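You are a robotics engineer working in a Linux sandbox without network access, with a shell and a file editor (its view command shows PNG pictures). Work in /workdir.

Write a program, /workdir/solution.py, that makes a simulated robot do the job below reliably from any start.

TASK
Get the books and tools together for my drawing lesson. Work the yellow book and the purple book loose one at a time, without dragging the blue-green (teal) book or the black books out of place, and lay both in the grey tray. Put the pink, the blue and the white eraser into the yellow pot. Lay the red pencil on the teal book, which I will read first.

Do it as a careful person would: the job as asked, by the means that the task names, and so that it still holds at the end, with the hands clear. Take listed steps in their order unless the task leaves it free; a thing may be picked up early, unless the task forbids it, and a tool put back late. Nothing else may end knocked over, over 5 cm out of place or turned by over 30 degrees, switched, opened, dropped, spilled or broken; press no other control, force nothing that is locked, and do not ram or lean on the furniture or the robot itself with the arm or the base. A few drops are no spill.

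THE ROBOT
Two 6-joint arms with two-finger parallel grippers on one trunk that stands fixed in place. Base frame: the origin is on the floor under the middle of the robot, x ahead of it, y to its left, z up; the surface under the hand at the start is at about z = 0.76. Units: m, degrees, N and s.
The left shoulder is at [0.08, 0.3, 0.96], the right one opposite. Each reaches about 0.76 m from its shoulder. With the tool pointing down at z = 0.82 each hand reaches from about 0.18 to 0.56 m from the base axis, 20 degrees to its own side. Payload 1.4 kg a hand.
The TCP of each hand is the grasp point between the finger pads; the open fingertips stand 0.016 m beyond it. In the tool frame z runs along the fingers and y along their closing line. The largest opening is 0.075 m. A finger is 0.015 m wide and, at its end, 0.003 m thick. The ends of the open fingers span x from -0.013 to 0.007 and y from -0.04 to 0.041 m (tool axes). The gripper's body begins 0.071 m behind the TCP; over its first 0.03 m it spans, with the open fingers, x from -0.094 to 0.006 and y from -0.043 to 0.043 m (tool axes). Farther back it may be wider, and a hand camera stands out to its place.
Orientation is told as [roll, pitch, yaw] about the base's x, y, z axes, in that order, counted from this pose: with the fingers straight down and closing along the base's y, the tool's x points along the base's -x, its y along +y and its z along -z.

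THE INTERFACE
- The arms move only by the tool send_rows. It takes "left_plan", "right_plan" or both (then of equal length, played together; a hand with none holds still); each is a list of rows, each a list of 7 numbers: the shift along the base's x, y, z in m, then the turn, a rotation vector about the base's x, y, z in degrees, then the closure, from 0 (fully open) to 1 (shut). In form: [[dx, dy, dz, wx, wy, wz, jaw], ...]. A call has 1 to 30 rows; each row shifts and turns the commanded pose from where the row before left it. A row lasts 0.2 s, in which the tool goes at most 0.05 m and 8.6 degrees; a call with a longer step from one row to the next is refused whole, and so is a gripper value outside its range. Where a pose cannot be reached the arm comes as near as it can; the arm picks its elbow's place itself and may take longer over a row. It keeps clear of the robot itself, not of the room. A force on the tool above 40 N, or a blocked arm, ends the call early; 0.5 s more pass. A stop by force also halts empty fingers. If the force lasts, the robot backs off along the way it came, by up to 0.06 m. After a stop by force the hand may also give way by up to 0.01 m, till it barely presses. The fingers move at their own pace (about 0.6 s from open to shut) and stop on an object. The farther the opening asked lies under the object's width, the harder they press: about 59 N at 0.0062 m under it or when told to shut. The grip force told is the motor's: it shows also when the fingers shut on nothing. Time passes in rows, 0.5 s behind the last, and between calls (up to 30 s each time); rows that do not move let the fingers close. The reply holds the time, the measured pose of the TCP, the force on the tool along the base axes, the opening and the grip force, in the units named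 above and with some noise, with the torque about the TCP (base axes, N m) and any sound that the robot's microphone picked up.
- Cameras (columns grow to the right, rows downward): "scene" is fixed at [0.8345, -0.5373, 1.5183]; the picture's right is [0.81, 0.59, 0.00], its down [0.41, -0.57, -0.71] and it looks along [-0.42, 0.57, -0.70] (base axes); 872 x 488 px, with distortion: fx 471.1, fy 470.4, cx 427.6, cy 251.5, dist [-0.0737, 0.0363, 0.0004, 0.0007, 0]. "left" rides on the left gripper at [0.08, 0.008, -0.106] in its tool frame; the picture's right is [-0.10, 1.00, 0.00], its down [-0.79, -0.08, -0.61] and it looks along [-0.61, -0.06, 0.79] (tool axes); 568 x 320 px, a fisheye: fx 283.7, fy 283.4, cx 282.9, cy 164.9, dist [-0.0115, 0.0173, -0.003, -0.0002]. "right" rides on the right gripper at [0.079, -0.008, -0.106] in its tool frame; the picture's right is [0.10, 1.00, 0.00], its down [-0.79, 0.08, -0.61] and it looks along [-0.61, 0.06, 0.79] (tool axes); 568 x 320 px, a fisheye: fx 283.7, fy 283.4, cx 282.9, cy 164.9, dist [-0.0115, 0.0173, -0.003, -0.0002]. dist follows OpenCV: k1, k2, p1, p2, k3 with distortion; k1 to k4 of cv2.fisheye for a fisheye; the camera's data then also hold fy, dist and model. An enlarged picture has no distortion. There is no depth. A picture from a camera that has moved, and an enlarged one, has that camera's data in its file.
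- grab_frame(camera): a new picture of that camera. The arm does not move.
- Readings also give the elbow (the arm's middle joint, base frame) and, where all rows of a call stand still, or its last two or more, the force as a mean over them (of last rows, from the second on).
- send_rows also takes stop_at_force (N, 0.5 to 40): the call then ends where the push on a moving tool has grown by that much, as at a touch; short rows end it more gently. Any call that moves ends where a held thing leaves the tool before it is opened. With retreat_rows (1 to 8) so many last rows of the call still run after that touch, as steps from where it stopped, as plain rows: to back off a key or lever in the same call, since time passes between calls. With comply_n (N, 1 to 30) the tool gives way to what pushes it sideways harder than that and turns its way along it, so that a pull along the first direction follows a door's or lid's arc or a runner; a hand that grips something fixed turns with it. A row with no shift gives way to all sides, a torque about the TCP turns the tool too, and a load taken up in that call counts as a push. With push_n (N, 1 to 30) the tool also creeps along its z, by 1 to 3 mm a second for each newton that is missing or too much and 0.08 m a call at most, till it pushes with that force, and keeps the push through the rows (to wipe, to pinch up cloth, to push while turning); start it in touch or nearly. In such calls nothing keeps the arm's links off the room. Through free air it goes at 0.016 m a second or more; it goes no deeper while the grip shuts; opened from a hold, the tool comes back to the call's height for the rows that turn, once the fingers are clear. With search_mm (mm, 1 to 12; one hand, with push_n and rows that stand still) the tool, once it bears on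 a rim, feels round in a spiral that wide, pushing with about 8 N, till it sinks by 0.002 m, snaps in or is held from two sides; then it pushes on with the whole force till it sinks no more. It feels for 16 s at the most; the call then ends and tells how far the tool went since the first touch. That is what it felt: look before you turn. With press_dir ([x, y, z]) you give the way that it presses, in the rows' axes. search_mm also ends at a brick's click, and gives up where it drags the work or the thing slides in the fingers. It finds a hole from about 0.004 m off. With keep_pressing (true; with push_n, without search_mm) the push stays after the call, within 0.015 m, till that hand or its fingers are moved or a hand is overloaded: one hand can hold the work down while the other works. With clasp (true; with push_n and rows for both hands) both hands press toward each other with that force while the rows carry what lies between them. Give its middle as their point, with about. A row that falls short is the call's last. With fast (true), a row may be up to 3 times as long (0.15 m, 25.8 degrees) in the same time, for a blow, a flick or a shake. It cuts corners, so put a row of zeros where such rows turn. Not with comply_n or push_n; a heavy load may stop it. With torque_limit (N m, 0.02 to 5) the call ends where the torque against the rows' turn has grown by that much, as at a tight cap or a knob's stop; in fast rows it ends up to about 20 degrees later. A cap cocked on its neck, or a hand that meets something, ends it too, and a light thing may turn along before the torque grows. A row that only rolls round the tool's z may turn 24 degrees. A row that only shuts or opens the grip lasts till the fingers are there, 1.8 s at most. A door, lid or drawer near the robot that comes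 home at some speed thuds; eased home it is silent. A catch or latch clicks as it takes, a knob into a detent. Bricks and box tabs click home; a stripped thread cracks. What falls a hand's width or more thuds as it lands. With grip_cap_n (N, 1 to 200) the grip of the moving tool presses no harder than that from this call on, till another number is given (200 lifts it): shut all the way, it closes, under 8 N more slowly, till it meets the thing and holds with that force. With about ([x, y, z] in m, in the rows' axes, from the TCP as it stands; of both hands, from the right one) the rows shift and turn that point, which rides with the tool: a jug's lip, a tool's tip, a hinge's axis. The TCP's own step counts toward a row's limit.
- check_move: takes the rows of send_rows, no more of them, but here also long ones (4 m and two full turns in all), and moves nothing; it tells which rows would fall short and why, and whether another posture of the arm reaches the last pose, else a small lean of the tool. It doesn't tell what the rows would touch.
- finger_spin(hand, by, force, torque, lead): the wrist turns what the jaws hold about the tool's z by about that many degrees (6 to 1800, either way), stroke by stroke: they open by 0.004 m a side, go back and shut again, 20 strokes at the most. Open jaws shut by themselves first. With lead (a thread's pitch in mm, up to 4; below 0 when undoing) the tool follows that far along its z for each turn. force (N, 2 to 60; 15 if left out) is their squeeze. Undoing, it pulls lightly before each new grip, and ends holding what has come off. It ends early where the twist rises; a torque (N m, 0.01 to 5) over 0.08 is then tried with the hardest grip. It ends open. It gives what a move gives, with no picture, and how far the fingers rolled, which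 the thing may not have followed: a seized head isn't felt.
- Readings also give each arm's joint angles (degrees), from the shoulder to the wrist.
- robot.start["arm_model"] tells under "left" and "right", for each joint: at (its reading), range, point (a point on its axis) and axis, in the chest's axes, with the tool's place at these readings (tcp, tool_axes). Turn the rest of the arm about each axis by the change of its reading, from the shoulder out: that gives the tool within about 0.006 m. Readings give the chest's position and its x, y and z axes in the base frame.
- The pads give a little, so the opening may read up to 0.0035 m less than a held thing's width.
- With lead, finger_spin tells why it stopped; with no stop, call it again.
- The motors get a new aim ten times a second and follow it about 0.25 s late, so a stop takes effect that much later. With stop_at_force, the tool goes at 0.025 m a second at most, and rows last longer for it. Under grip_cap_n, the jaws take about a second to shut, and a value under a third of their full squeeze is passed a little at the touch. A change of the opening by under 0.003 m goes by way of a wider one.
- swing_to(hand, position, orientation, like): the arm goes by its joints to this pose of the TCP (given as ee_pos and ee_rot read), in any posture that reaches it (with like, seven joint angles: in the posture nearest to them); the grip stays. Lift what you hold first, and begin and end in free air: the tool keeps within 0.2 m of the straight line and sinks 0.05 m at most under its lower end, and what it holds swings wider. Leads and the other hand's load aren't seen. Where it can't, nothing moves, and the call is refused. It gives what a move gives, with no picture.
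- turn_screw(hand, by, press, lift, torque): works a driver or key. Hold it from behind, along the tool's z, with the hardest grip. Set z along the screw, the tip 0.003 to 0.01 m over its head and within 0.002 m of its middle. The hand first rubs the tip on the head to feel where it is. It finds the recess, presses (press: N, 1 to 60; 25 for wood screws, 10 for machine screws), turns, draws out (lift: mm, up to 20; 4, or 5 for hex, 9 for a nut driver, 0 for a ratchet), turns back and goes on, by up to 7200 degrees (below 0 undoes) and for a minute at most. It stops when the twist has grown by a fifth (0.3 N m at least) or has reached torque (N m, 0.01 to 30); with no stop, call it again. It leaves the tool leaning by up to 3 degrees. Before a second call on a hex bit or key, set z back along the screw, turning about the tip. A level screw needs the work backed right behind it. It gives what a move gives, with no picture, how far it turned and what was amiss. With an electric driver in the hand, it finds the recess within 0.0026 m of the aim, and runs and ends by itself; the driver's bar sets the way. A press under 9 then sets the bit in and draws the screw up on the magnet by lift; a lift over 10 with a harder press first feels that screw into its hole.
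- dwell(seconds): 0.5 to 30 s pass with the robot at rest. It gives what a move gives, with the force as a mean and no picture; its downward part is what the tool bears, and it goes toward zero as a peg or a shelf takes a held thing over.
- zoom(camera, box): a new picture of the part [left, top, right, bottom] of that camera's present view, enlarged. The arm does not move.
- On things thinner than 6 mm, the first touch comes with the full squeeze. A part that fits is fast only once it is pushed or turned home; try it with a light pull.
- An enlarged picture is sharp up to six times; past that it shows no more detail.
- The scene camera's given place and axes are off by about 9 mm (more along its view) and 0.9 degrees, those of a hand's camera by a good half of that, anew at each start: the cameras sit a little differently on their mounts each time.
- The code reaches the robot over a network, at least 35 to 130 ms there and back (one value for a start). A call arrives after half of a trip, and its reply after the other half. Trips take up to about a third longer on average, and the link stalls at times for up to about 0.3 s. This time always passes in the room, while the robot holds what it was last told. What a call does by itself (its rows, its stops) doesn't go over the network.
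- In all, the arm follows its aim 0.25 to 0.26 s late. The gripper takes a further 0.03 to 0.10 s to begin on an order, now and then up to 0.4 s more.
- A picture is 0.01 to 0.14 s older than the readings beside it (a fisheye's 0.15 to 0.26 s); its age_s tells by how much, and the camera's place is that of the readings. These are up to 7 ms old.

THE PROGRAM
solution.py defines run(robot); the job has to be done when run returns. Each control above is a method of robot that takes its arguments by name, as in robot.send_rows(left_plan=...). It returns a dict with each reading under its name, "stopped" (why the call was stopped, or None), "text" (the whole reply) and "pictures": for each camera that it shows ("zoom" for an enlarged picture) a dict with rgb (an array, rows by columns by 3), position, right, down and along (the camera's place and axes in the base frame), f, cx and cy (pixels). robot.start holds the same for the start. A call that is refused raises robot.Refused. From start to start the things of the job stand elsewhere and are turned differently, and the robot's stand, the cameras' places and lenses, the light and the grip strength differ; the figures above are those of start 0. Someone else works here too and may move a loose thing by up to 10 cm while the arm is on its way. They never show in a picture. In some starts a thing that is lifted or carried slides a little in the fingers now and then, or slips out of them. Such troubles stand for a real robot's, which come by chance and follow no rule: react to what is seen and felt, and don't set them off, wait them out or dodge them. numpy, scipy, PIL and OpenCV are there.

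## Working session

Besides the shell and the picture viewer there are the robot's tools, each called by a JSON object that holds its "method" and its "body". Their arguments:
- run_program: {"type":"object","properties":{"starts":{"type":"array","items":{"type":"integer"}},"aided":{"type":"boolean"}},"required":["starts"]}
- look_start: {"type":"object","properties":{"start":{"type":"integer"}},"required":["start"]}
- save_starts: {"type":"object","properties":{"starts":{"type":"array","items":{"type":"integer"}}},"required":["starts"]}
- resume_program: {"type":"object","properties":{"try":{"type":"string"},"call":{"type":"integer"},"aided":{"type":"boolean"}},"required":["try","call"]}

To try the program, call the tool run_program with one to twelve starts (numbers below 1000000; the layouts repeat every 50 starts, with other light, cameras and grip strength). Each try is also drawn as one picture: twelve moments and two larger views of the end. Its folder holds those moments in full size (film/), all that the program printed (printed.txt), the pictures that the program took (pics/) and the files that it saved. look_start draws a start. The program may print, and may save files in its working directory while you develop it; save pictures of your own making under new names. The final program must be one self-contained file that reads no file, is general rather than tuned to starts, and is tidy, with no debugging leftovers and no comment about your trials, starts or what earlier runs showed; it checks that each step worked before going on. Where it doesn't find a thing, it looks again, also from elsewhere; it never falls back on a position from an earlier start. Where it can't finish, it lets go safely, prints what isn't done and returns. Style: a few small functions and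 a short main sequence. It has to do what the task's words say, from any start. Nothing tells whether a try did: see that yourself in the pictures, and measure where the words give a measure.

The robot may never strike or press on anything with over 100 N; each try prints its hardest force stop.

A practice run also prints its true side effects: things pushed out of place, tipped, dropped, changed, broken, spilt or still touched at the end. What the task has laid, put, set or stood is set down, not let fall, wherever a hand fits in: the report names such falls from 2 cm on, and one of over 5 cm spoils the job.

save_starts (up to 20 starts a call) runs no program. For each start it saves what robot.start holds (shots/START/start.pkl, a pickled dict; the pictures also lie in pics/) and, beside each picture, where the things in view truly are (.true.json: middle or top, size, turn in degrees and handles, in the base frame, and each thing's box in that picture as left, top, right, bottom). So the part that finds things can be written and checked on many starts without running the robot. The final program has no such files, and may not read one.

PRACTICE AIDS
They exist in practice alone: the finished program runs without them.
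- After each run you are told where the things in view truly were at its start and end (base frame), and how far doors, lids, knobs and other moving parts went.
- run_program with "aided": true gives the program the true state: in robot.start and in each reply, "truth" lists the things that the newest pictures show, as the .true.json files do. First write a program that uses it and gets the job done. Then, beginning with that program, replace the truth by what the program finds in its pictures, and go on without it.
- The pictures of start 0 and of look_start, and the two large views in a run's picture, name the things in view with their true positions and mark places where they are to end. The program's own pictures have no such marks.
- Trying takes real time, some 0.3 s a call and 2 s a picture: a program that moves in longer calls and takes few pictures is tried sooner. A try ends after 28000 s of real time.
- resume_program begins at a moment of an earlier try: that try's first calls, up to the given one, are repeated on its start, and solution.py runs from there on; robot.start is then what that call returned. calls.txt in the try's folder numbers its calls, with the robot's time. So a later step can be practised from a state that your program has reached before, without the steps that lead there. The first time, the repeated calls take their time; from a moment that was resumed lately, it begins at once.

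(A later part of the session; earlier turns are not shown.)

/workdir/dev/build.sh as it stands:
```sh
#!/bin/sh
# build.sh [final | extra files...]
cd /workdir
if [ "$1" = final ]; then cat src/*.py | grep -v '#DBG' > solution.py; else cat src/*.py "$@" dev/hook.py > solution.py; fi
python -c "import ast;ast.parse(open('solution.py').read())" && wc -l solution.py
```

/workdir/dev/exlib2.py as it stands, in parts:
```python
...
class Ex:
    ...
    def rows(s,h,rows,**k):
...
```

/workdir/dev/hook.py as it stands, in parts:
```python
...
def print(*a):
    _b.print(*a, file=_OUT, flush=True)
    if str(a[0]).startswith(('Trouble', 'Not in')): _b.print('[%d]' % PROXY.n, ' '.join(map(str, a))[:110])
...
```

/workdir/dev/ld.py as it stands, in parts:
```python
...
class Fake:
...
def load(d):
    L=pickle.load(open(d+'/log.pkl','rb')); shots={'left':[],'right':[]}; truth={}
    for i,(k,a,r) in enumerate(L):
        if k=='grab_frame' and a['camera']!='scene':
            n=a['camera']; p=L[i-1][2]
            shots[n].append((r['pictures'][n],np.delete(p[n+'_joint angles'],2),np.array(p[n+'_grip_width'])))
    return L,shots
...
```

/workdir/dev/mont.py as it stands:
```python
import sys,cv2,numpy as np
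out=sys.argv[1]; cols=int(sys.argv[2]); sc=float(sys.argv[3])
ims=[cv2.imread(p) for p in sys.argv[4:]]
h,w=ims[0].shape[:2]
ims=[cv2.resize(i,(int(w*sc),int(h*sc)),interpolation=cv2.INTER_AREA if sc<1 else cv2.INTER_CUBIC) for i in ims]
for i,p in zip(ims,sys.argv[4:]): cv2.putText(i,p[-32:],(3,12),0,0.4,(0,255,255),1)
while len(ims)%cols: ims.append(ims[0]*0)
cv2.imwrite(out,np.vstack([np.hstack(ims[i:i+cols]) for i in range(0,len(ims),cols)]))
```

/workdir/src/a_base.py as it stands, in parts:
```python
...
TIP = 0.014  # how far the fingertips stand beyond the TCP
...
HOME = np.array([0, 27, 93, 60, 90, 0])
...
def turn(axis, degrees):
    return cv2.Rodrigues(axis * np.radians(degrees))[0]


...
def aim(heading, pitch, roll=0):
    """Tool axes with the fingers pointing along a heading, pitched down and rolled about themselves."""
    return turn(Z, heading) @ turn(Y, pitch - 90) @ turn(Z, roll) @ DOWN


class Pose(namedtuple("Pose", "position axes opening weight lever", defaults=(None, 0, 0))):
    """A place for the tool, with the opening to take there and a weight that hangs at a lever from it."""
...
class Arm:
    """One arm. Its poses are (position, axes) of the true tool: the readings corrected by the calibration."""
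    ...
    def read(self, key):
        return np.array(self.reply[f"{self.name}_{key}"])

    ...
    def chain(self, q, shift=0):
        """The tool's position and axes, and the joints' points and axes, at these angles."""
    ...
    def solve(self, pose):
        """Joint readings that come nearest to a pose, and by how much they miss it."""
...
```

{"method": "run_program", "body": {"starts": [40,41,42,43,44,45,46,47,48,49]}}

```text
start 40: the program ran to its end; ended at 991 s after 506 calls; force stops 7, the hardest at 53 N; side effects: book was pushed out of place; book is still touched; book is still touched; picture: runs/034_start40/film.png
truly, at the start (base frame, m): book middle [0.246, 0.56, 0.913], turned 50.0 degrees; drawing tray middle [0.509, 0.368, 0.792], turned 45.0 degrees; book middle [0.26, 0.574, 0.879], turned 50.0 degrees; big eraser middle [0.231, 0.375, 0.766], turned 101.0 degrees; pencil pot middle [0.381, 0.091, 0.81], turned 55.0 degrees; eraser middle [0.547, 0.029, 0.766], turned -77.0 degrees; small eraser middle [0.483, 0.047, 0.765], turned 115.0 degrees; two B pencil middle [0.288, 0.221, 0.764], turned -30.0 degrees; book middle [0.269, 0.594, 0.845], turned 50.0 degrees; book middle [0.286, 0.605, 0.811], turned 50.0 degrees; book middle [0.283, 0.608, 0.777], turned 50.0 degrees; instrument drawer middle [0.245, 0.457, 0.659], slid to 0.0 (shut 0.0, open 0.32)
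truly, at the end (base frame, m): book middle [0.114, 0.51, 0.847], turned 48.0 degrees; drawing tray middle [0.509, 0.368, 0.792], turned 45.0 degrees; book middle [0.175, 0.509, 0.831], turned 48.0 degrees; big eraser middle [0.231, 0.375, 0.766], turned 101.0 degrees; pencil pot middle [0.381, 0.091, 0.81], turned 55.0 degrees; two B pencil middle [0.288, 0.221, 0.764], turned -30.0 degrees; book middle [0.209, 0.551, 0.824], turned 48.0 degrees; book middle [0.305, 0.626, 0.811], turned 66.0 degrees; book middle [0.289, 0.614, 0.777], turned 85.0 degrees; long ruler middle [0.515, 0.741, 0.761], turned 133.0 degrees
truly, parts that move: instrument drawer slides from 0 (shut) to 320 (open) mm: 0 at the start, 0 to 0 on the way, 0 at the end; eraser drawer slides from 0 (shut) to 320 (open) mm: 0 at the start, 0 to 0 on the way, 0 at the end; shavings drawer slides from 0 (shut) to 50 (open) mm: 0 at the start, 0 to 0 on the way, 0 at the end; sharpener crank turns from 0 (shut) to 360 (open) degrees: 0 at the start, 0 to 0 on the way, 0 at the end
Trouble: the left arm does not reach
Trouble: the left arm does not reach
Trouble: the left arm does not reach
Trouble: the left arm does not reach
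Trouble: the left arm does not reach
Trouble: the left arm does not reach
Trouble: the left arm does not reach
Trouble: stopped in row 13 (left hand): the force on the tool passed its limit at 40 N (the readings are from after the stop); the commanded pose is now the measured one
Trouble: stopped in row 15 (left hand): the force on the tool passed its limit at 53 N (the readings are from after the stop); the commanded pose is now the measured one
Trouble: stopped in row 14 (left hand): the force on the tool passed its limit at 40 N (the readings are from after the stop); the commanded pose is now the measured one
Trouble: stopped in row 15 (left hand): the force on the tool passed its limit at 40 N (the readings are from after the stop); the commanded pose is now the measured one
Trouble: stopped in row 4 (left hand): the force on the tool passed its limit at 48 N (the readings are from after the stop); the commanded pose is now the measured one
Trouble: stopped in row 5 (left hand): the force on the tool passed its limit at 47 N (the readings are from after the stop); the commanded pose is now the measured one
Trouble: stopped in row 5 (left hand): the force on the tool passed its limit at 48 N (the readings are from after the stop); the commanded pose is now the measured one
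Trouble: the white eraser is not in the fingers
Trouble: the white eraser is not in the fingers
Trouble: the white eraser is not in the fingers
Not in its place: yellow book, purple book, pink eraser, red pencil

start 41: the program ran to its end; ended at 522 s after 298 calls; force stops 0; side effects: none; picture: runs/034_start41/film.png
truly, at the start (base frame, m): book middle [0.57, 0.222, 0.913], turned 5.0 degrees; drawing tray middle [0.62, -0.1, 0.792], turned 0.0 degrees; book middle [0.59, 0.222, 0.879], turned 5.0 degrees; big eraser middle [0.32, -0.006, 0.766], turned -41.0 degrees; pencil pot middle [0.372, -0.199, 0.81], turned -52.0 degrees; eraser middle [0.419, -0.311, 0.766], turned -25.0 degrees; small eraser middle [0.323, -0.385, 0.765], turned -72.0 degrees; two B pencil middle [0.326, 0.1, 0.764], turned -119.0 degrees; book middle [0.61, 0.23, 0.845], turned 5.0 degrees; book middle [0.63, 0.226, 0.811], turned 5.0 degrees; book middle [0.63, 0.23, 0.777], turned 5.0 degrees; hard pencil middle [0.65, -0.35, 0.764], turned -8.0 degrees; soft pencil middle [0.645, -0.385, 0.764], turned 3.0 degrees; shavings drawer middle [0.716, -0.515, 0.781], slid to 0.0 (shut 0.0, open 0.05); sharpener crank middle [0.72, -0.584, 0.819], turned to 0.0 degrees (shut 0.0, open 360.0)
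truly, at the end (base frame, m): book middle [0.651, -0.09, 0.781], turned 175.0 degrees; drawing tray middle [0.62, -0.1, 0.792], turned 0.0 degrees; book middle [0.645, -0.098, 0.815], turned 167.0 degrees; pencil pot middle [0.373, -0.199, 0.81], turned -52.0 degrees; two B pencil middle [0.595, 0.225, 0.866], turned -120.0 degrees; book middle [0.61, 0.23, 0.845], turned 4.0 degrees
truly, parts that move: shavings drawer slides from 0 (shut) to 50 (open) mm: 0 at the start, 0 to 0 on the way, 0 at the end; sharpener crank turns from 0 (shut) to 360 (open) degrees: 0 at the start, 0 to 0 on the way, 0 at the end; eraser drawer slides from 0 (shut) to 320 (open) mm: 0 at the start, 0 to 0 on the way, 0 at the end; instrument drawer slides from 0 (shut) to 320 (open) mm: 0 at the start, 0 to 0 on the way, 0 at the end; lamp switch turns from -10 (shut) to 10 (open) degrees: 10 at the start, 10 to 10 on the way, 10 at the end; pencil drawer slides from 0 (shut) to 320 (open) mm: 0 at the start, 0 to 0 on the way, 0 at the end
Not in its place: nothing

start 42: the program ran to its end; ended at 520 s after 293 calls; force stops 0; side effects: none; picture: runs/034_start42/film.png
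truly, at the start (base frame, m): book middle [0.52, 0.222, 0.913], turned 5.0 degrees; drawing tray middle [0.57, -0.1, 0.792], turned 0.0 degrees; book middle [0.54, 0.222, 0.879], turned 5.0 degrees; big eraser middle [0.359, 0.024, 0.766], turned -57.0 degrees; pencil pot middle [0.308, -0.162, 0.81], turned -155.0 degrees; eraser middle [0.393, -0.282, 0.766], turned -117.0 degrees; small eraser middle [0.282, -0.369, 0.765], turned 58.0 degrees; two B pencil middle [0.28, 0.053, 0.764], turned 119.0 degrees; book middle [0.56, 0.23, 0.845], turned 5.0 degrees; hard pencil middle [0.6, -0.35, 0.764], turned -8.0 degrees; soft pencil middle [0.595, -0.385, 0.764], turned 3.0 degrees; book middle [0.58, 0.226, 0.811], turned 5.0 degrees; book middle [0.58, 0.23, 0.777], turned 5.0 degrees; shavings drawer middle [0.666, -0.515, 0.781], slid to 0.0 (shut 0.0, open 0.05); sharpener crank middle [0.67, -0.584, 0.819], turned to 0.0 degrees (shut 0.0, open 360.0); colour pencil middle [0.79, -0.285, 0.764], turned 1.0 degrees
truly, at the end (base frame, m): book middle [0.602, -0.089, 0.781], turned -156.0 degrees; drawing tray middle [0.57, -0.1, 0.792], turned 0.0 degrees; book middle [0.596, -0.087, 0.815], turned -152.0 degrees; pencil pot middle [0.308, -0.162, 0.81], turned -156.0 degrees; two B pencil middle [0.551, 0.231, 0.866], turned 60.0 degrees; book middle [0.56, 0.23, 0.845], turned -37.0 degrees
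truly, parts that move: shavings drawer slides from 0 (shut) to 50 (open) mm: 0 at the start, 0 to 0 on the way, 0 at the end; sharpener crank turns from 0 (shut) to 360 (open) degrees: 0 at the start, 0 to 0 on the way, 0 at the end; eraser drawer slides from 0 (shut) to 320 (open) mm: 0 at the start, 0 to 0 on the way, 0 at the end; instrument drawer slides from 0 (shut) to 320 (open) mm: 0 at the start, 0 to 0 on the way, 0 at the end; pencil drawer slides from 0 (shut) to 320 (open) mm: 0 at the start, 0 to 0 on the way, 0 at the end
Not in its place: nothing

start 43: the program ran to its end; ended at 548 s after 304 calls; force stops 0; side effects: none; picture: runs/034_start43/film.png
truly, at the start (base frame, m): book middle [0.62, 0.272, 0.913], turned 5.0 degrees; drawing tray middle [0.67, -0.05, 0.792], turned 0.0 degrees; book middle [0.64, 0.272, 0.879], turned 5.0 degrees; big eraser middle [0.484, 0.026, 0.766], turned 105.0 degrees; pencil pot middle [0.408, -0.105, 0.81], turned 121.0 degrees; eraser middle [0.379, -0.28, 0.766], turned 160.0 degrees; small eraser middle [0.376, -0.223, 0.765], turned 114.0 degrees; two B pencil middle [0.404, 0.148, 0.764], turned 80.0 degrees; book middle [0.66, 0.28, 0.845], turned 5.0 degrees; book middle [0.68, 0.276, 0.811], turned 5.0 degrees; book middle [0.68, 0.28, 0.777], turned 5.0 degrees; soft pencil middle [0.695, -0.335, 0.764], turned 3.0 degrees; hard pencil middle [0.7, -0.3, 0.764], turned -8.0 degrees; shavings drawer middle [0.766, -0.465, 0.781], slid to 0.0 (shut 0.0, open 0.05); sharpener crank middle [0.77, -0.534, 0.819], turned to 0.0 degrees (shut 0.0, open 360.0)
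truly, at the end (base frame, m): book middle [0.704, -0.044, 0.781], turned -170.0 degrees; drawing tray middle [0.67, -0.05, 0.792], turned 0.0 degrees; book middle [0.697, -0.045, 0.815], turned -169.0 degrees; pencil pot middle [0.408, -0.104, 0.81], turned 121.0 degrees; eraser middle [0.411, -0.105, 0.795], turned -151.0 degrees; two B pencil middle [0.647, 0.281, 0.866], turned 119.0 degrees; book middle [0.66, 0.28, 0.845], turned 4.0 degrees
truly, parts that move: shavings drawer slides from 0 (shut) to 50 (open) mm: 0 at the start, 0 to 0 on the way, 0 at the end; sharpener crank turns from 0 (shut) to 360 (open) degrees: 0 at the start, 0 to 0 on the way, 0 at the end; eraser drawer slides from 0 (shut) to 320 (open) mm: 0 at the start, 0 to 0 on the way, 0 at the end; instrument drawer slides from 0 (shut) to 320 (open) mm: 0 at the start, 0 to 0 on the way, 0 at the end
Not in its place: nothing

start 44: the program ran to its end; ended at 726 s after 389 calls; force stops 0; side effects: none; picture: runs/034_start44/film.png
truly, at the start (base frame, m): book middle [0.52, 0.222, 0.913], turned 5.0 degrees; drawing tray middle [0.57, -0.1, 0.792], turned 0.0 degrees; book middle [0.54, 0.222, 0.879], turned 5.0 degrees; big eraser middle [0.372, 0.023, 0.766], turned 74.0 degrees; pencil pot middle [0.352, -0.132, 0.81], turned 179.0 degrees; eraser middle [0.401, -0.369, 0.766], turned -68.0 degrees; small eraser middle [0.282, -0.186, 0.765], turned -84.0 degrees; two B pencil middle [0.298, 0.092, 0.764], turned 90.0 degrees; book middle [0.56, 0.23, 0.845], turned 5.0 degrees; hard pencil middle [0.6, -0.35, 0.764], turned -8.0 degrees; soft pencil middle [0.595, -0.385, 0.764], turned 3.0 degrees; book middle [0.58, 0.226, 0.811], turned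 5.0 degrees; book middle [0.58, 0.23, 0.777], turned 5.0 degrees; shavings drawer middle [0.666, -0.515, 0.781], slid to 0.0 (shut 0.0, open 0.05); sharpener crank middle [0.67, -0.584, 0.819], turned to 0.0 degrees (shut 0.0, open 360.0); colour pencil middle [0.79, -0.285, 0.764], turned 1.0 degrees
truly, at the end (base frame, m): book middle [0.614, -0.077, 0.781], turned 177.0 degrees; drawing tray middle [0.572, -0.1, 0.792], turned 0.0 degrees; book middle [0.602, -0.092, 0.815], turned 159.0 degrees; pencil pot middle [0.352, -0.135, 0.81], turned -180.0 degrees; two B pencil middle [0.549, 0.229, 0.866], turned 60.0 degrees; book middle [0.56, 0.23, 0.845], turned 4.0 degrees
truly, parts that move: shavings drawer slides from 0 (shut) to 50 (open) mm: 0 at the start, 0 to 0 on the way, 0 at the end; sharpener crank turns from 0 (shut) to 360 (open) degrees: 0 at the start, 0 to 0 on the way, 0 at the end; instrument drawer slides from 0 (shut) to 320 (open) mm: 0 at the start, 0 to 0 on the way, 0 at the end; lamp head turns from -25 (shut) to 20 (open) degrees: 0 at the start, 0 to 0 on the way, 0 at the end
Trouble: the book slipped out of the fingers
Trouble: the white eraser is not in the fingers
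Not in its place: nothing

start 45: the program ran to its end; ended at 525 s after 310 calls; force stops 0; side effects: none; picture: runs/034_start45/film.png
truly, at the start (base frame, m): book middle [0.52, 0.272, 0.913], turned 5.0 degrees; drawing tray middle [0.57, -0.05, 0.792], turned 0.0 degrees; book middle [0.54, 0.272, 0.879], turned 5.0 degrees; big eraser middle [0.398, 0.116, 0.766], turned 54.0 degrees; pencil pot middle [0.379, -0.063, 0.81], turned 96.0 degrees; eraser middle [0.356, -0.22, 0.766], turned 138.0 degrees; small eraser middle [0.328, -0.341, 0.765], turned -84.0 degrees; two B pencil middle [0.293, 0.041, 0.764], turned 177.0 degrees; book middle [0.56, 0.28, 0.845], turned 5.0 degrees; soft pencil middle [0.595, -0.335, 0.764], turned 3.0 degrees; hard pencil middle [0.6, -0.3, 0.764], turned -8.0 degrees; book middle [0.58, 0.276, 0.811], turned 5.0 degrees; book middle [0.58, 0.28, 0.777], turned 5.0 degrees; shavings drawer middle [0.666, -0.465, 0.781], slid to 0.0 (shut 0.0, open 0.05); sharpener crank middle [0.67, -0.534, 0.819], turned to 0.0 degrees (shut 0.0, open 360.0); colour pencil middle [0.79, -0.235, 0.764], turned 1.0 degrees
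truly, at the end (base frame, m): book middle [0.602, -0.038, 0.781], turned -166.0 degrees; drawing tray middle [0.57, -0.05, 0.792], turned 0.0 degrees; book middle [0.598, -0.04, 0.815], turned -166.0 degrees; pencil pot middle [0.379, -0.064, 0.81], turned 96.0 degrees; eraser middle [0.377, -0.066, 0.795], turned 35.0 degrees; two B pencil middle [0.541, 0.278, 0.866], turned -91.0 degrees; book middle [0.56, 0.28, 0.845], turned 4.0 degrees
truly, parts that move: shavings drawer slides from 0 (shut) to 50 (open) mm: 0 at the start, 0 to 0 on the way, 0 at the end; sharpener crank turns from 0 (shut) to 360 (open) degrees: 0 at the start, 0 to 0 on the way, 0 at the end; eraser drawer slides from 0 (shut) to 320 (open) mm: 0 at the start, 0 to 0 on the way, 0 at the end; pencil drawer slides from 0 (shut) to 320 (open) mm: 0 at the start, 0 to 0 on the way, 0 at the end
Not in its place: nothing

start 46: the program ran to its end; ended at 590 s after 331 calls; force stops 0; side effects: none; picture: runs/034_start46/film.png
truly, at the start (base frame, m): book middle [0.57, 0.172, 0.913], turned 5.0 degrees; drawing tray middle [0.62, -0.15, 0.792], turned 0.0 degrees; book middle [0.59, 0.172, 0.879], turned 5.0 degrees; big eraser middle [0.328, 0.005, 0.766], turned -34.0 degrees; pencil pot middle [0.422, -0.17, 0.81], turned -102.0 degrees; eraser middle [0.434, -0.413, 0.766], turned 118.0 degrees; small eraser middle [0.352, -0.362, 0.765], turned 120.0 degrees; two B pencil middle [0.325, -0.138, 0.764], turned 114.0 degrees; book middle [0.61, 0.18, 0.845], turned 5.0 degrees; book middle [0.63, 0.176, 0.811], turned 5.0 degrees; book middle [0.63, 0.18, 0.777], turned 5.0 degrees; hard pencil middle [0.65, -0.4, 0.764], turned -8.0 degrees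; soft pencil middle [0.645, -0.435, 0.764], turned 3.0 degrees; shavings drawer middle [0.716, -0.565, 0.781], slid to 0.0 (shut 0.0, open 0.05)
truly, at the end (base frame, m): book middle [0.646, -0.143, 0.781], turned -174.0 degrees; drawing tray middle [0.62, -0.15, 0.792], turned 0.0 degrees; book middle [0.647, -0.145, 0.815], turned -175.0 degrees; pencil pot middle [0.423, -0.17, 0.81], turned -102.0 degrees; two B pencil middle [0.591, 0.18, 0.866], turned 121.0 degrees; book middle [0.61, 0.18, 0.845], turned 4.0 degrees
truly, parts that move: shavings drawer slides from 0 (shut) to 50 (open) mm: 0 at the start, 0 to 0 on the way, 0 at the end; eraser drawer slides from 0 (shut) to 320 (open) mm: 0 at the start, 0 to 0 on the way, 0 at the end; instrument drawer slides from 0 (shut) to 320 (open) mm: 0 at the start, 0 to 0 on the way, 0 at the end; lamp head turns from -25 (shut) to 20 (open) degrees: 0 at the start, 0 to 0 on the way, 0 at the end; lamp switch turns from -10 (shut) to 10 (open) degrees: 10 at the start, 10 to 10 on the way, 10 at the end; pencil drawer slides from 0 (shut) to 320 (open) mm: 0 at the start, 0 to 0 on the way, 0 at the end; sharpener crank turns from 0 (shut) to 360 (open) degrees: 0 at the start, 0 to 0 on the way, 0 at the end
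Trouble: the blue eraser is not in the fingers
Not in its place: nothing

start 47: the program ran to its end; ended at 548 s after 311 calls; force stops 0; side effects: none; picture: runs/034_start47/film.png
truly, at the start (base frame, m): book middle [0.62, 0.272, 0.913], turned 5.0 degrees; drawing tray middle [0.667, -0.068, 0.792], turned 2.0 degrees; book middle [0.64, 0.272, 0.879], turned 5.0 degrees; big eraser middle [0.461, 0.075, 0.766], turned -77.0 degrees; pencil pot middle [0.453, -0.1, 0.81], turned -30.0 degrees; eraser middle [0.484, -0.226, 0.766], turned 9.0 degrees; small eraser middle [0.402, -0.273, 0.765], turned -40.0 degrees; two B pencil middle [0.398, 0.073, 0.764], turned 71.0 degrees; book middle [0.66, 0.28, 0.845], turned 5.0 degrees; book middle [0.68, 0.276, 0.811], turned 5.0 degrees; book middle [0.68, 0.28, 0.777], turned 5.0 degrees; soft pencil middle [0.695, -0.335, 0.764], turned 3.0 degrees; hard pencil middle [0.7, -0.3, 0.764], turned -8.0 degrees; shavings drawer middle [0.766, -0.465, 0.781], slid to 0.0 (shut 0.0, open 0.05); sharpener crank middle [0.77, -0.534, 0.819], turned to 0.0 degrees (shut 0.0, open 360.0)
truly, at the end (base frame, m): book middle [0.704, -0.059, 0.781], turned -176.0 degrees; drawing tray middle [0.667, -0.068, 0.792], turned 2.0 degrees; book middle [0.703, -0.063, 0.815], turned -177.0 degrees; pencil pot middle [0.453, -0.1, 0.81], turned -29.0 degrees; two B pencil middle [0.649, 0.272, 0.866], turned -120.0 degrees; book middle [0.66, 0.28, 0.845], turned 4.0 degrees
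truly, parts that move: shavings drawer slides from 0 (shut) to 50 (open) mm: 0 at the start, 0 to 0 on the way, 0 at the end; sharpener crank turns from 0 (shut) to 360 (open) degrees: 0 at the start, 0 to 0 on the way, 0 at the end; eraser drawer slides from 0 (shut) to 320 (open) mm: 0 at the start, 0 to 0 on the way, 0 at the end; instrument drawer slides from 0 (shut) to 320 (open) mm: 0 at the start, 0 to 0 on the way, 0 at the end; lamp head turns from -25 (shut) to 20 (open) degrees: 0 at the start, 0 to 0 on the way, 0 at the end
Not in its place: nothing

start 48: the program ran to its end; ended at 537 s after 301 calls; force stops 0; side effects: none; picture: runs/034_start48/film.png
truly, at the start (base frame, m): book middle [0.52, 0.222, 0.913], turned 5.0 degrees; drawing tray middle [0.57, -0.1, 0.792], turned 0.0 degrees; book middle [0.54, 0.222, 0.879], turned 5.0 degrees; big eraser middle [0.362, 0.011, 0.766], turned -3.0 degrees; pencil pot middle [0.322, -0.088, 0.81], turned -87.0 degrees; eraser middle [0.304, -0.177, 0.766], turned 115.0 degrees; small eraser middle [0.311, -0.386, 0.765], turned -150.0 degrees; two B pencil middle [0.28, 0.106, 0.764], turned 154.0 degrees; book middle [0.56, 0.23, 0.845], turned 5.0 degrees; hard pencil middle [0.6, -0.35, 0.764], turned -8.0 degrees; soft pencil middle [0.595, -0.385, 0.764], turned 3.0 degrees; book middle [0.58, 0.226, 0.811], turned 5.0 degrees; book middle [0.58, 0.23, 0.777], turned 5.0 degrees; shavings drawer middle [0.666, -0.515, 0.781], slid to 0.0 (shut 0.0, open 0.05); sharpener crank middle [0.67, -0.584, 0.819], turned to 0.0 degrees (shut 0.0, open 360.0); colour pencil middle [0.79, -0.285, 0.764], turned 1.0 degrees
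truly, at the end (base frame, m): book middle [0.606, -0.087, 0.781], turned -165.0 degrees; drawing tray middle [0.57, -0.1, 0.792], turned 0.0 degrees; book middle [0.6, -0.089, 0.815], turned -164.0 degrees; pencil pot middle [0.322, -0.089, 0.81], turned -88.0 degrees; two B pencil middle [0.545, 0.231, 0.866], turned 60.0 degrees; book middle [0.56, 0.23, 0.845], turned 4.0 degrees
truly, parts that move: shavings drawer slides from 0 (shut) to 50 (open) mm: 0 at the start, 0 to 0 on the way, 0 at the end; sharpener crank turns from 0 (shut) to 360 (open) degrees: 0 at the start, 0 to 0 on the way, 0 at the end; instrument drawer slides from 0 (shut) to 320 (open) mm: 0 at the start, 0 to 0 on the way, 0 at the end; lamp head turns from -25 (shut) to 20 (open) degrees: 0 at the start, 0 to 0 on the way, 0 at the end; eraser drawer slides from 0 (shut) to 320 (open) mm: 0 at the start, 0 to 0 on the way, 0 at the end; pencil drawer slides from 0 (shut) to 320 (open) mm: 0 at the start, 0 to 0 on the way, 0 at the end
Not in its place: nothing

start 49: the program ran to its end; ended at 706 s after 393 calls; force stops 0; side effects: none; picture: runs/034_start49/film.png
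truly, at the start (base frame, m): book middle [0.52, 0.222, 0.913], turned 5.0 degrees; drawing tray middle [0.57, -0.1, 0.792], turned 0.0 degrees; book middle [0.54, 0.222, 0.879], turned 5.0 degrees; big eraser middle [0.343, -0.009, 0.766], turned 40.0 degrees; pencil pot middle [0.294, -0.146, 0.81], turned 15.0 degrees; eraser middle [0.476, -0.33, 0.766], turned -116.0 degrees; small eraser middle [0.344, -0.292, 0.765], turned 47.0 degrees; two B pencil middle [0.312, 0.112, 0.764], turned 135.0 degrees; book middle [0.56, 0.23, 0.845], turned 5.0 degrees; hard pencil middle [0.6, -0.35, 0.764], turned -8.0 degrees; soft pencil middle [0.595, -0.385, 0.764], turned 3.0 degrees; book middle [0.58, 0.226, 0.811], turned 5.0 degrees; book middle [0.58, 0.23, 0.777], turned 5.0 degrees; shavings drawer middle [0.666, -0.515, 0.781], slid to 0.0 (shut 0.0, open 0.05); colour pencil middle [0.79, -0.285, 0.764], turned 1.0 degrees; colour pencil middle [0.8, -0.25, 0.764], turned -2.0 degrees
truly, at the end (base frame, m): book middle [0.611, -0.092, 0.781], turned -84.0 degrees; drawing tray middle [0.571, -0.1, 0.792], turned 0.0 degrees; book middle [0.629, -0.074, 0.831], turned 0.0 degrees; big eraser middle [0.298, -0.143, 0.771], turned 34.0 degrees; pencil pot middle [0.294, -0.146, 0.81], turned 15.0 degrees; small eraser middle [0.296, -0.125, 0.78], turned -166.0 degrees; two B pencil middle [0.312, 0.112, 0.764], turned 135.0 degrees; book middle [0.56, 0.23, 0.845], turned 9.0 degrees
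truly, parts that move: shavings drawer slides from 0 (shut) to 50 (open) mm: 0 at the start, 0 to 0 on the way, 0 at the end; eraser drawer slides from 0 (shut) to 320 (open) mm: 0 at the start, 0 to 0 on the way, 0 at the end; instrument drawer slides from 0 (shut) to 320 (open) mm: 0 at the start, 0 to 0 on the way, 0 at the end; lamp switch turns from -10 (shut) to 10 (open) degrees: 10 at the start, 10 to 10 on the way, 10 at the end; sharpener crank turns from 0 (shut) to 360 (open) degrees: 0 at the start, 0 to 0 on the way, 0 at the end; pencil drawer slides from 0 (shut) to 320 (open) mm: 0 at the start, 0 to 0 on the way, 0 at the end
Trouble: the purple book does not lie within the tray
Trouble: the purple book does not lie within the tray
Trouble: the purple book does not lie within the tray
Trouble: the purple book does not lie within the tray
Trouble: the purple book does not lie within the tray
Trouble: the purple book does not lie within the tray
Trouble: the purple book does not lie within the tray
Not in its place: purple book, red pencil
```

```bash
cd /workdir; python dev/mont.py /tmp/m.png 2 1 runs/034_start40/film/00*.png runs/034_start40/film/11*.png runs/034_start49/film/00*.png runs/034_start49/film/11*.png; python - <<'E'
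import json,glob,collections
C=collections.Counter()
for s in range(40):
    f=glob.glob(f'shots/{s}/pics/*scene*.true.json') or glob.glob(f'shots/{s}/*scene*.true.json')
    T=json.load(open(f[0]));T=T if isinstance(T,list) else T.get('things',T)
    b=max([t for t in T if t['name']=='book'],key=lambda t:t['centre'][2]);tr=[t for t in T if t['name']=='drawing tray'][0]
    C[tuple(b['centre'][:2])]+=1
    d=[round(tr['centre'][i]-b['centre'][i],3) for i in(0,1)]
    if tr['yaw']: print(s,b['centre'][:2],d,tr['yaw'])
print(C)
E
```

```text
2 [0.62, 0.172] [0.104, -0.294] -86.0
4 [0.62, 0.172] [0.03, -0.347] 179.0
7 [0.52, 0.172] [0.093, -0.312] -87.0
8 [0.62, 0.222] [0.094, -0.292] -87.0
14 [0.57, 0.222] [0.045, -0.317] 2.0
21 [0.57, 0.272] [0.1, -0.281] -92.0
22 [0.57, 0.222] [0.107, -0.266] 92.0
28 [0.52, 0.222] [0.025, -0.298] -179.0
29 [0.57, 0.172] [0.027, -0.317] 6.0
34 [0.52, 0.272] [0.111, -0.283] -86.0
36 [0.57, 0.272] [0.098, -0.307] -85.0
39 [0.57, 0.172] [0.104, -0.301] 84.0
Counter({(0.57, 0.272): 11, (0.57, 0.222): 11, (0.57, 0.172): 6, (0.62, 0.222): 3, (0.62, 0.172): 2, (0.52, 0.172): 2, (0.52, 0.222): 2, (0.52, 0.272): 2, (0.62, 0.272): 1})
```

View /tmp/m.png

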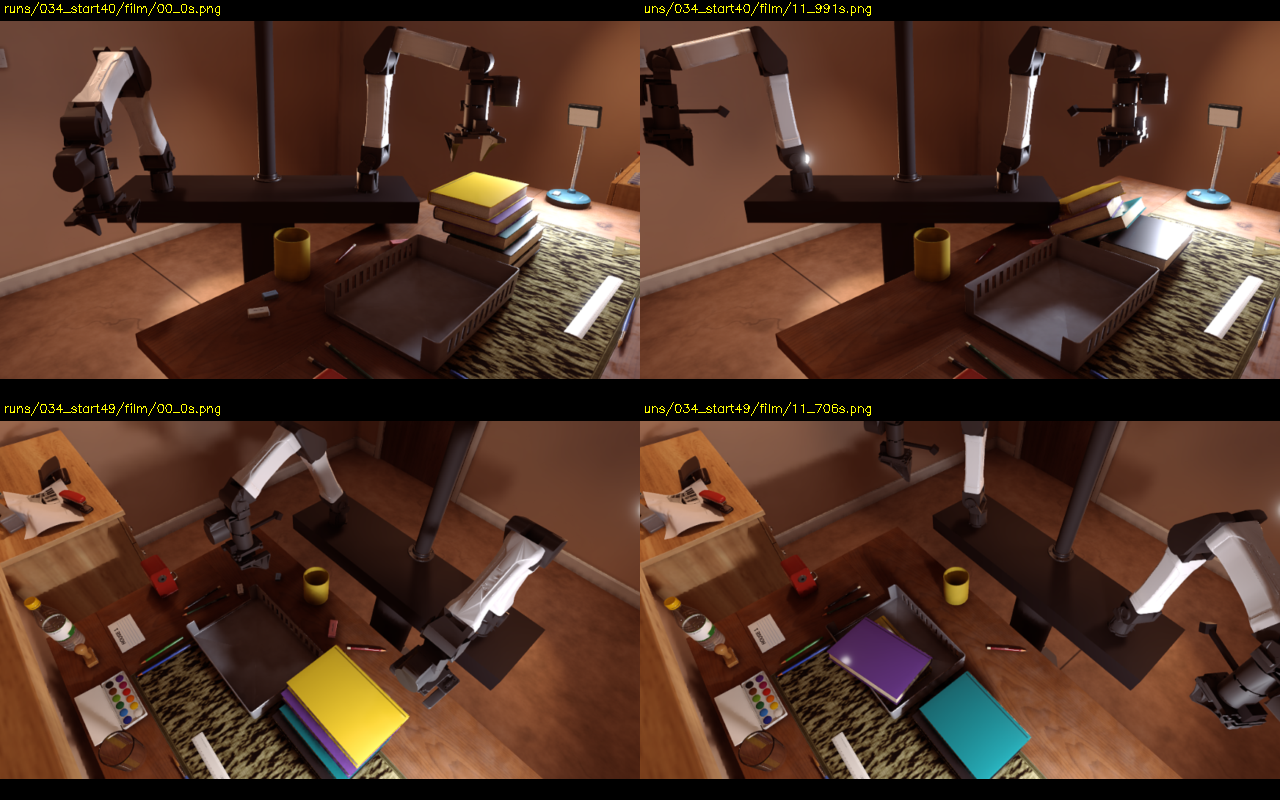

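{"method": "save_starts", "body": {"starts": [40,90]}}

```text
shots/40: start.pkl, pics/000_scene.true.json, pics/000_right.true.json, pics/000_left.true.json
shots/90: start.pkl, pics/000_scene.true.json, pics/000_right.true.json, pics/000_left.true.json
```

```bash
cd /workdir && cat > dev/t24.py <<'E'
exec(open('dev/rl.py').read())
np.set_printoptions(precision=3,suppress=True,linewidth=200)
S=pickle.load(open('shots/40/start.pkl','rb'));a=Arm(Fake(S),'left')
print({k:v for k,v in S.items() if 'ee_' in k or 'joint' in k}, S['pictures']['scene']['position'])
print(a.range.T);print(a.chain(HOME)[2],a.chain(HOME)[0])
R=turn(Z,45)
for name,mid,h in (('spine',(.49,.222),0),('spine L',(.49,.29),0),('spine R',(.49,.15),0),('drawn',(.454,.222),0),('rend',(.57,.104),90),('rend out',(.57,.054),90),('lend out',(.57,.39),-90)):
  for roll in -90,90:
    o=[]
    for skew in range(-60,61,10):
        frame=turn(Z,h+45)@turn(Y,12);axes=frame@aim(skew,0,roll);p=R@np.r_[mid,.913]+(.016 if 'spine' in name else .038)*frame[:,0]-TIP*axes[:,2]
        q,e=a.solve(Pose(p,axes))
        if e<.002:o.append((skew,q.round().astype(int).tolist()))
    print(name,roll,o)
E
python dev/t24.py
```

```text
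{'left_ee_pos': [0.1611, 0.5401, 0.9887], 'left_ee_rot': [0.2, 0.2, 0.0], 'left_joint angles': [-58.7, 1.8, 0.0, 100.9, 77.3, 90.2, -58.7], 'right_ee_pos': [0.3994, -0.2972, 0.8844], 'right_ee_rot': [0.3, -0.6, 0.5], 'right_joint angles': [0.3, 26.7, 0.0, 93.2, 59.4, 89.7, -0.1]} [1.273 0.124 1.268]
[[-146.  -86.   36.  -86.    4. -116.]
 [ 171.  116.  173.   86.  176.  116.]]
[[0.06  0.3   0.919]
 [0.08  0.3   0.96 ]
 [0.2   0.3   1.195]
 [0.442 0.3   1.125]
 [0.482 0.3   1.051]
 [0.442 0.3   1.015]] [0.398 0.3   0.884]
spine -90 [(40, [-11, 9, 173, -60, 162, -67]), (50, [-11, 10, 161, -27, 170, -46]), (60, [-13, 24, 136, 43, 173, 14])]
spine 90 [(-50, [-97, 39, 117, 82, 15, -50]), (-40, [-100, 25, 131, 53, 11, -22]), (-30, [-101, 8, 152, 3, 11, 22]), (-20, [-102, 2, 168, -37, 17, 52])]
spine L -90 [(60, [-29, 23, 167, -76, 165, -77])]
spine L 90 [(-40, [-107, 40, 110, 83, 16, -47])]
spine R -90 [(30, [6, 3, 165, -27, 167, -46]), (40, [5, 14, 146, 22, 171, -6]), (50, [2, 32, 126, 68, 169, 38])]
spine R 90 [(-60, [-83, 36, 123, 76, 11, -46]), (-50, [-86, 17, 143, 29, 8, -1]), (-40, [-87, 6, 164, -28, 12, 46]), (60, [6, 32, 136, 86, 158, -115])]
drawn -90 [(50, [-9, 9, 160, -12, 172, -32]), (60, [-11, 28, 136, 54, 172, 28])]
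drawn 90 [(-50, [-99, 40, 119, 84, 17, -54]), (-40, [-102, 28, 131, 62, 12, -34]), (-30, [-105, 11, 149, 21, 10, 4]), (-20, [-106, 1, 167, -24, 14, 41])]
rend -90 [(-60, [-5, 23, 161, -77, 159, -64]), (-50, [-5, 18, 150, -42, 167, -44]), (-40, [-6, 23, 129, 20, 171, 0]), (-30, [-7, 37, 106, 69, 167, 40])]
rend 90 [(-20, [-5, 37, 116, 85, 157, -114])]
rend out -90 [(-60, [3, 23, 151, -58, 166, -54]), (-50, [3, 22, 133, 3, 172, -13]), (-40, [1, 37, 107, 65, 169, 38])]
rend out 90 [(-30, [3, 38, 116, 84, 160, -113])]
lend out -90 []
lend out 90 [(50, [-103, 50, 85, 86, 11, -52]), (60, [-105, 33, 114, 23, 6, -1])]
```

```bash
cd /workdir
awk '{printf "%s %.1f %s; ", $1, $2-p, substr($4,1,4); p=$2}' runs/034_start49/calls.txt | tr ';' '\n' | sed -n 138,172p | tr '\n' ';'; cat > solution.py <<'E'
def run(robot):
    r = robot.grab_frame(camera="scene")
    print({k: v for k, v in robot.start.items() if k.startswith("right_")})
    for t in r["truth"]:
        if t["name"] == "book" and t["centre"][1] < 0.05: print(t)
E
```

```text
 138 1.1 dwel; 139 0.1 grab; 140 4.8 send; 141 3.0 send; 142 1.8 send; 143 1.3 send; 144 2.4 send; 145 1.2 send; 146 1.3 send; 147 6.6 send; 148 2.1 send; 149 2.2 send; 150 2.3 send; 151 1.6 send; 152 1.8 send; 153 1.8 send; 154 1.8 send; 155 4.7 send; 156 1.1 dwel; 157 0.1 grab; 158 2.9 send; 159 1.1 dwel; 160 0.1 grab; 161 2.2 send; 162 5.1 send; 163 4.6 send; 164 1.1 dwel; 165 0.1 grab; 166 2.9 send; 167 1.1 dwel; 168 0.1 grab; 169 3.4 send; 170 1.0 dwel; 171 0.2 grab; 172 2.8 send;
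```

{"method": "resume_program", "body": {"try": "034_start49", "call": 147, "aided": true}}

```text
start 49: the program ran to its end; ended at 282 s after 1 calls; force stops 0; side effects: book is still touched; picture: runs/036_start49/film.png
truly, at the start (base frame, m): book middle [0.52, 0.222, 0.913], turned 5.0 degrees; drawing tray middle [0.57, -0.1, 0.792], turned 0.0 degrees; book middle [0.54, 0.222, 0.879], turned 5.0 degrees; big eraser middle [0.343, -0.009, 0.766], turned 40.0 degrees; pencil pot middle [0.294, -0.146, 0.81], turned 15.0 degrees; eraser middle [0.476, -0.33, 0.766], turned -116.0 degrees; small eraser middle [0.344, -0.292, 0.765], turned 47.0 degrees; two B pencil middle [0.312, 0.112, 0.764], turned 135.0 degrees; book middle [0.56, 0.23, 0.845], turned 5.0 degrees; hard pencil middle [0.6, -0.35, 0.764], turned -8.0 degrees; soft pencil middle [0.595, -0.385, 0.764], turned 3.0 degrees; book middle [0.58, 0.226, 0.811], turned 5.0 degrees; book middle [0.58, 0.23, 0.777], turned 5.0 degrees; shavings drawer middle [0.666, -0.515, 0.781], slid to 0.0 (shut 0.0, open 0.05); colour pencil middle [0.79, -0.285, 0.764], turned 1.0 degrees; colour pencil middle [0.8, -0.25, 0.764], turned -2.0 degrees
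truly, at the end (base frame, m): book middle [0.611, -0.092, 0.781], turned 180.0 degrees; drawing tray middle [0.571, -0.1, 0.792], turned 0.0 degrees; book middle [0.628, -0.075, 0.883], turned -178.0 degrees; big eraser middle [0.343, -0.009, 0.766], turned 40.0 degrees; pencil pot middle [0.294, -0.146, 0.81], turned 15.0 degrees; eraser middle [0.476, -0.33, 0.766], turned -116.0 degrees; small eraser middle [0.344, -0.292, 0.765], turned 47.0 degrees; two B pencil middle [0.312, 0.112, 0.764], turned 135.0 degrees; book middle [0.56, 0.23, 0.845], turned 9.0 degrees; hard pencil middle [0.6, -0.35, 0.764], turned -8.0 degrees; colour pencil middle [0.8, -0.25, 0.764], turned -2.0 degrees; soft pencil middle [0.595, -0.385, 0.764], turned 3.0 degrees; colour pencil middle [0.79, -0.285, 0.764], turned 1.0 degrees; book middle [0.58, 0.226, 0.811], turned 10.0 degrees; book middle [0.58, 0.23, 0.777], turned 10.0 degrees; long ruler middle [0.838, 0.16, 0.761], turned 88.0 degrees
truly, parts that move: shavings drawer slides from 0 (shut) to 50 (open) mm: 0 at the start, 0 to 0 on the way, 0 at the end; lamp switch turns from -10 (shut) to 10 (open) degrees: 10 at the start, 10 to 10 on the way, 10 at the end
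{'right_ee_pos': [0.5593, -0.0941, 0.9198], 'right_ee_rot': [62.4, 7.7, -71.6], 'right_contact_force': [-1.5, 0.5, -4.0], 'right_ft_torque': [-0.26, -0.53, 0.06], 'right_grip_width': 0.0338, 'right_grasp_force': 49.8, 'right_joint angles': [16.0, 27.1, 0.0, 119.1, -28.7, 84.3, 95.7], 'right_elbow': [0.195, -0.2611, 1.1951]}
{'name': 'book', 'centre': [0.611, -0.092, 0.781], 'size': [0.034, 0.16, 0.236], 'yaw': 180.0, 'tilt': 90, 'foot_top_z': [0.764, 0.798]}
{'name': 'book', 'centre': [0.628, -0.075, 0.883], 'size': [0.034, 0.16, 0.236], 'yaw': -178.0, 'tilt': 95, 'foot_top_z': [0.819, 0.947]}
```

```bash
cd /workdir && python - <<'E'
import glob,re,numpy as np,collections
D=collections.defaultdict(list)
for f in glob.glob('runs/02[3458]_*/out.txt'):
    s=open(f).read();m=re.search(r'seen tray \S+ \[(.*?)\] (\S+) err \[(.*?)\]',s);t=np.array(m[1].split(),float)-np.array(m[3].split(),float)/1000
    if abs(float(m[2])-90)>20: continue
    for m in re.finditer(r'\] down rows.*?\| (\w+) book \[(.*?)\] \[(.*?)\]',s):
        D[round(t[0]*20-.4)/20+.02,m[1]].append(np.r_[(np.array(eval(m[2]))-t)[:2],eval(m[3])])
for k in sorted(D): a=np.array(D[k]);print(k,len(a),a.mean(0).round(3),a.max(0)[:2].round(3),a.min(0)[:2].round(3))
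E
```

```text
(0.5700000000000001, 'purple') 2 [0.017 0.009 0.798 0.917] [0.018 0.009] [0.017 0.008]
(0.5700000000000001, 'yellow') 2 [0.011 0.008 0.764 0.886] [0.012 0.01 ] [0.011 0.006]
(0.62, 'purple') 22 [0.021 0.004 0.798 0.92 ] [0.044 0.02 ] [ 0.013 -0.   ]
(0.62, 'yellow') 23 [0.018 0.005 0.764 0.887] [0.04 0.02] [0.008 0.001]
(0.67, 'purple') 3 [0.015 0.001 0.798 0.921] [0.019 0.002] [0.013 0.   ]
(0.67, 'yellow') 3 [0.017 0.008 0.764 0.888] [0.019 0.019] [0.015 0.002]
```

```bash
cd /workdir; cp /tmp/solution_033.py solution.py; cat > dev/t24.py <<'E'
exec(open('dev/rl.py').read())
np.set_printoptions(precision=3,suppress=True,linewidth=200)
S=pickle.load(open('shots/40/start.pkl','rb'));a=Arm(Fake(S),'left')
R=turn(Z,45)
def hold(mid,h,skew,depth,pitch,z=.913):
    frame=turn(Z,h+45)@turn(Y,pitch);axes=frame@aim(skew,0,90);return Pose(R@np.r_[mid,z]+depth*frame[:,0]-TIP*axes[:,2],axes)
for name,mid,h,depths,pitch in [('pinch',(.49,.222),0,(-.04,-.025,.016),8)]+[('drawn',(.454,.222+l),h,(-.04,-.025,.038),12) for l in (0,.03,.05) for h in (0,)]:
  for skew in -20,-30,-40,-50:
    o=[]
    for d in depths:
        q,e=a.solve(hold(mid,h,skew,d,pitch));o.append('%s %2.0f'%(' '.join('%4d'%x for x in q),e*1000))
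    print(name,'%.3f'%mid[1],h,skew,' | '.join(o))
E
python dev/t24.py
```

```text
pinch 0.222 0 -20  171   27  173   57   37  -85 85 | -114    1  159   17    7    4  0 | -102   11  170  -60   14   61  0
pinch 0.222 0 -30 -115   25  139   72   13  -54  0 | -111   21  140   61    9  -41  0 | -101   10  154   -8    7   27  0
pinch 0.222 0 -40 -111   33  130   85   18  -65  0 | -108   33  129   82   14  -60  0 |  -99   29  129   60    7  -34  0
pinch 0.222 0 -50 -107   33  125   86   22  -61  8 | -104   35  123   86   19  -60  6 |  -97   40  116   86   13  -57  2
drawn 0.222 0 -20  171   15  169   72   42  -81 69 |  171   16  173   67   40  -81 74 | -106    0  166  -24   14   41  0
drawn 0.222 0 -30 -125   23  140   79   23  -59  0 | -121   22  140   74   19  -53  0 | -104   11  148   21   10    4  0
drawn 0.222 0 -40 -120   29  133   85   27  -64  0 | -116   30  132   83   23  -60  0 | -102   28  130   61   12  -33  0
drawn 0.222 0 -50 -115   30  129   86   30  -59  9 | -111   32  127   86   27  -59  7 |  -99   39  118   84   16  -54  0
drawn 0.252 0 -20  171   16  167   72   36  -80 83 |  171   17  171   67   34  -80 88 |   73  116  173  -10  137  -78 77
drawn 0.252 0 -30  171   19  166   72   38  -80 98 |  171   20  170   68   37  -80 103 | -108   20  136   42   11  -15  0
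drawn 0.252 0 -40 -122   29  127   86   28  -59  6 | -118   32  126   86   25  -59  3 | -105   34  121   74   14  -44  0
drawn 0.252 0 -50 -117   30  124   86   32  -55 16 | -114   32  122   86   29  -55 14 | -103   40  112   86   19  -52  4
drawn 0.272 0 -20  171   17  166   72   32  -80 93 |  171   18  170   67   31  -80 98 |  171   52  173   48   23 -100 154
drawn 0.272 0 -30  171   19  165   72   35  -80 108 |  171   20  168   68   33  -80 113 |  171   69  173   31   27  -89 138
drawn 0.272 0 -40  171   22  164   73   37  -80 123 |  171   23  167   68   35  -80 128 | -107   38  115   80   16  -48  0
drawn 0.272 0 -50 -119   30  120   86   33  -53 21 | -116   32  118   86   30  -52 18 | -105   41  109   86   21  -50  8
```

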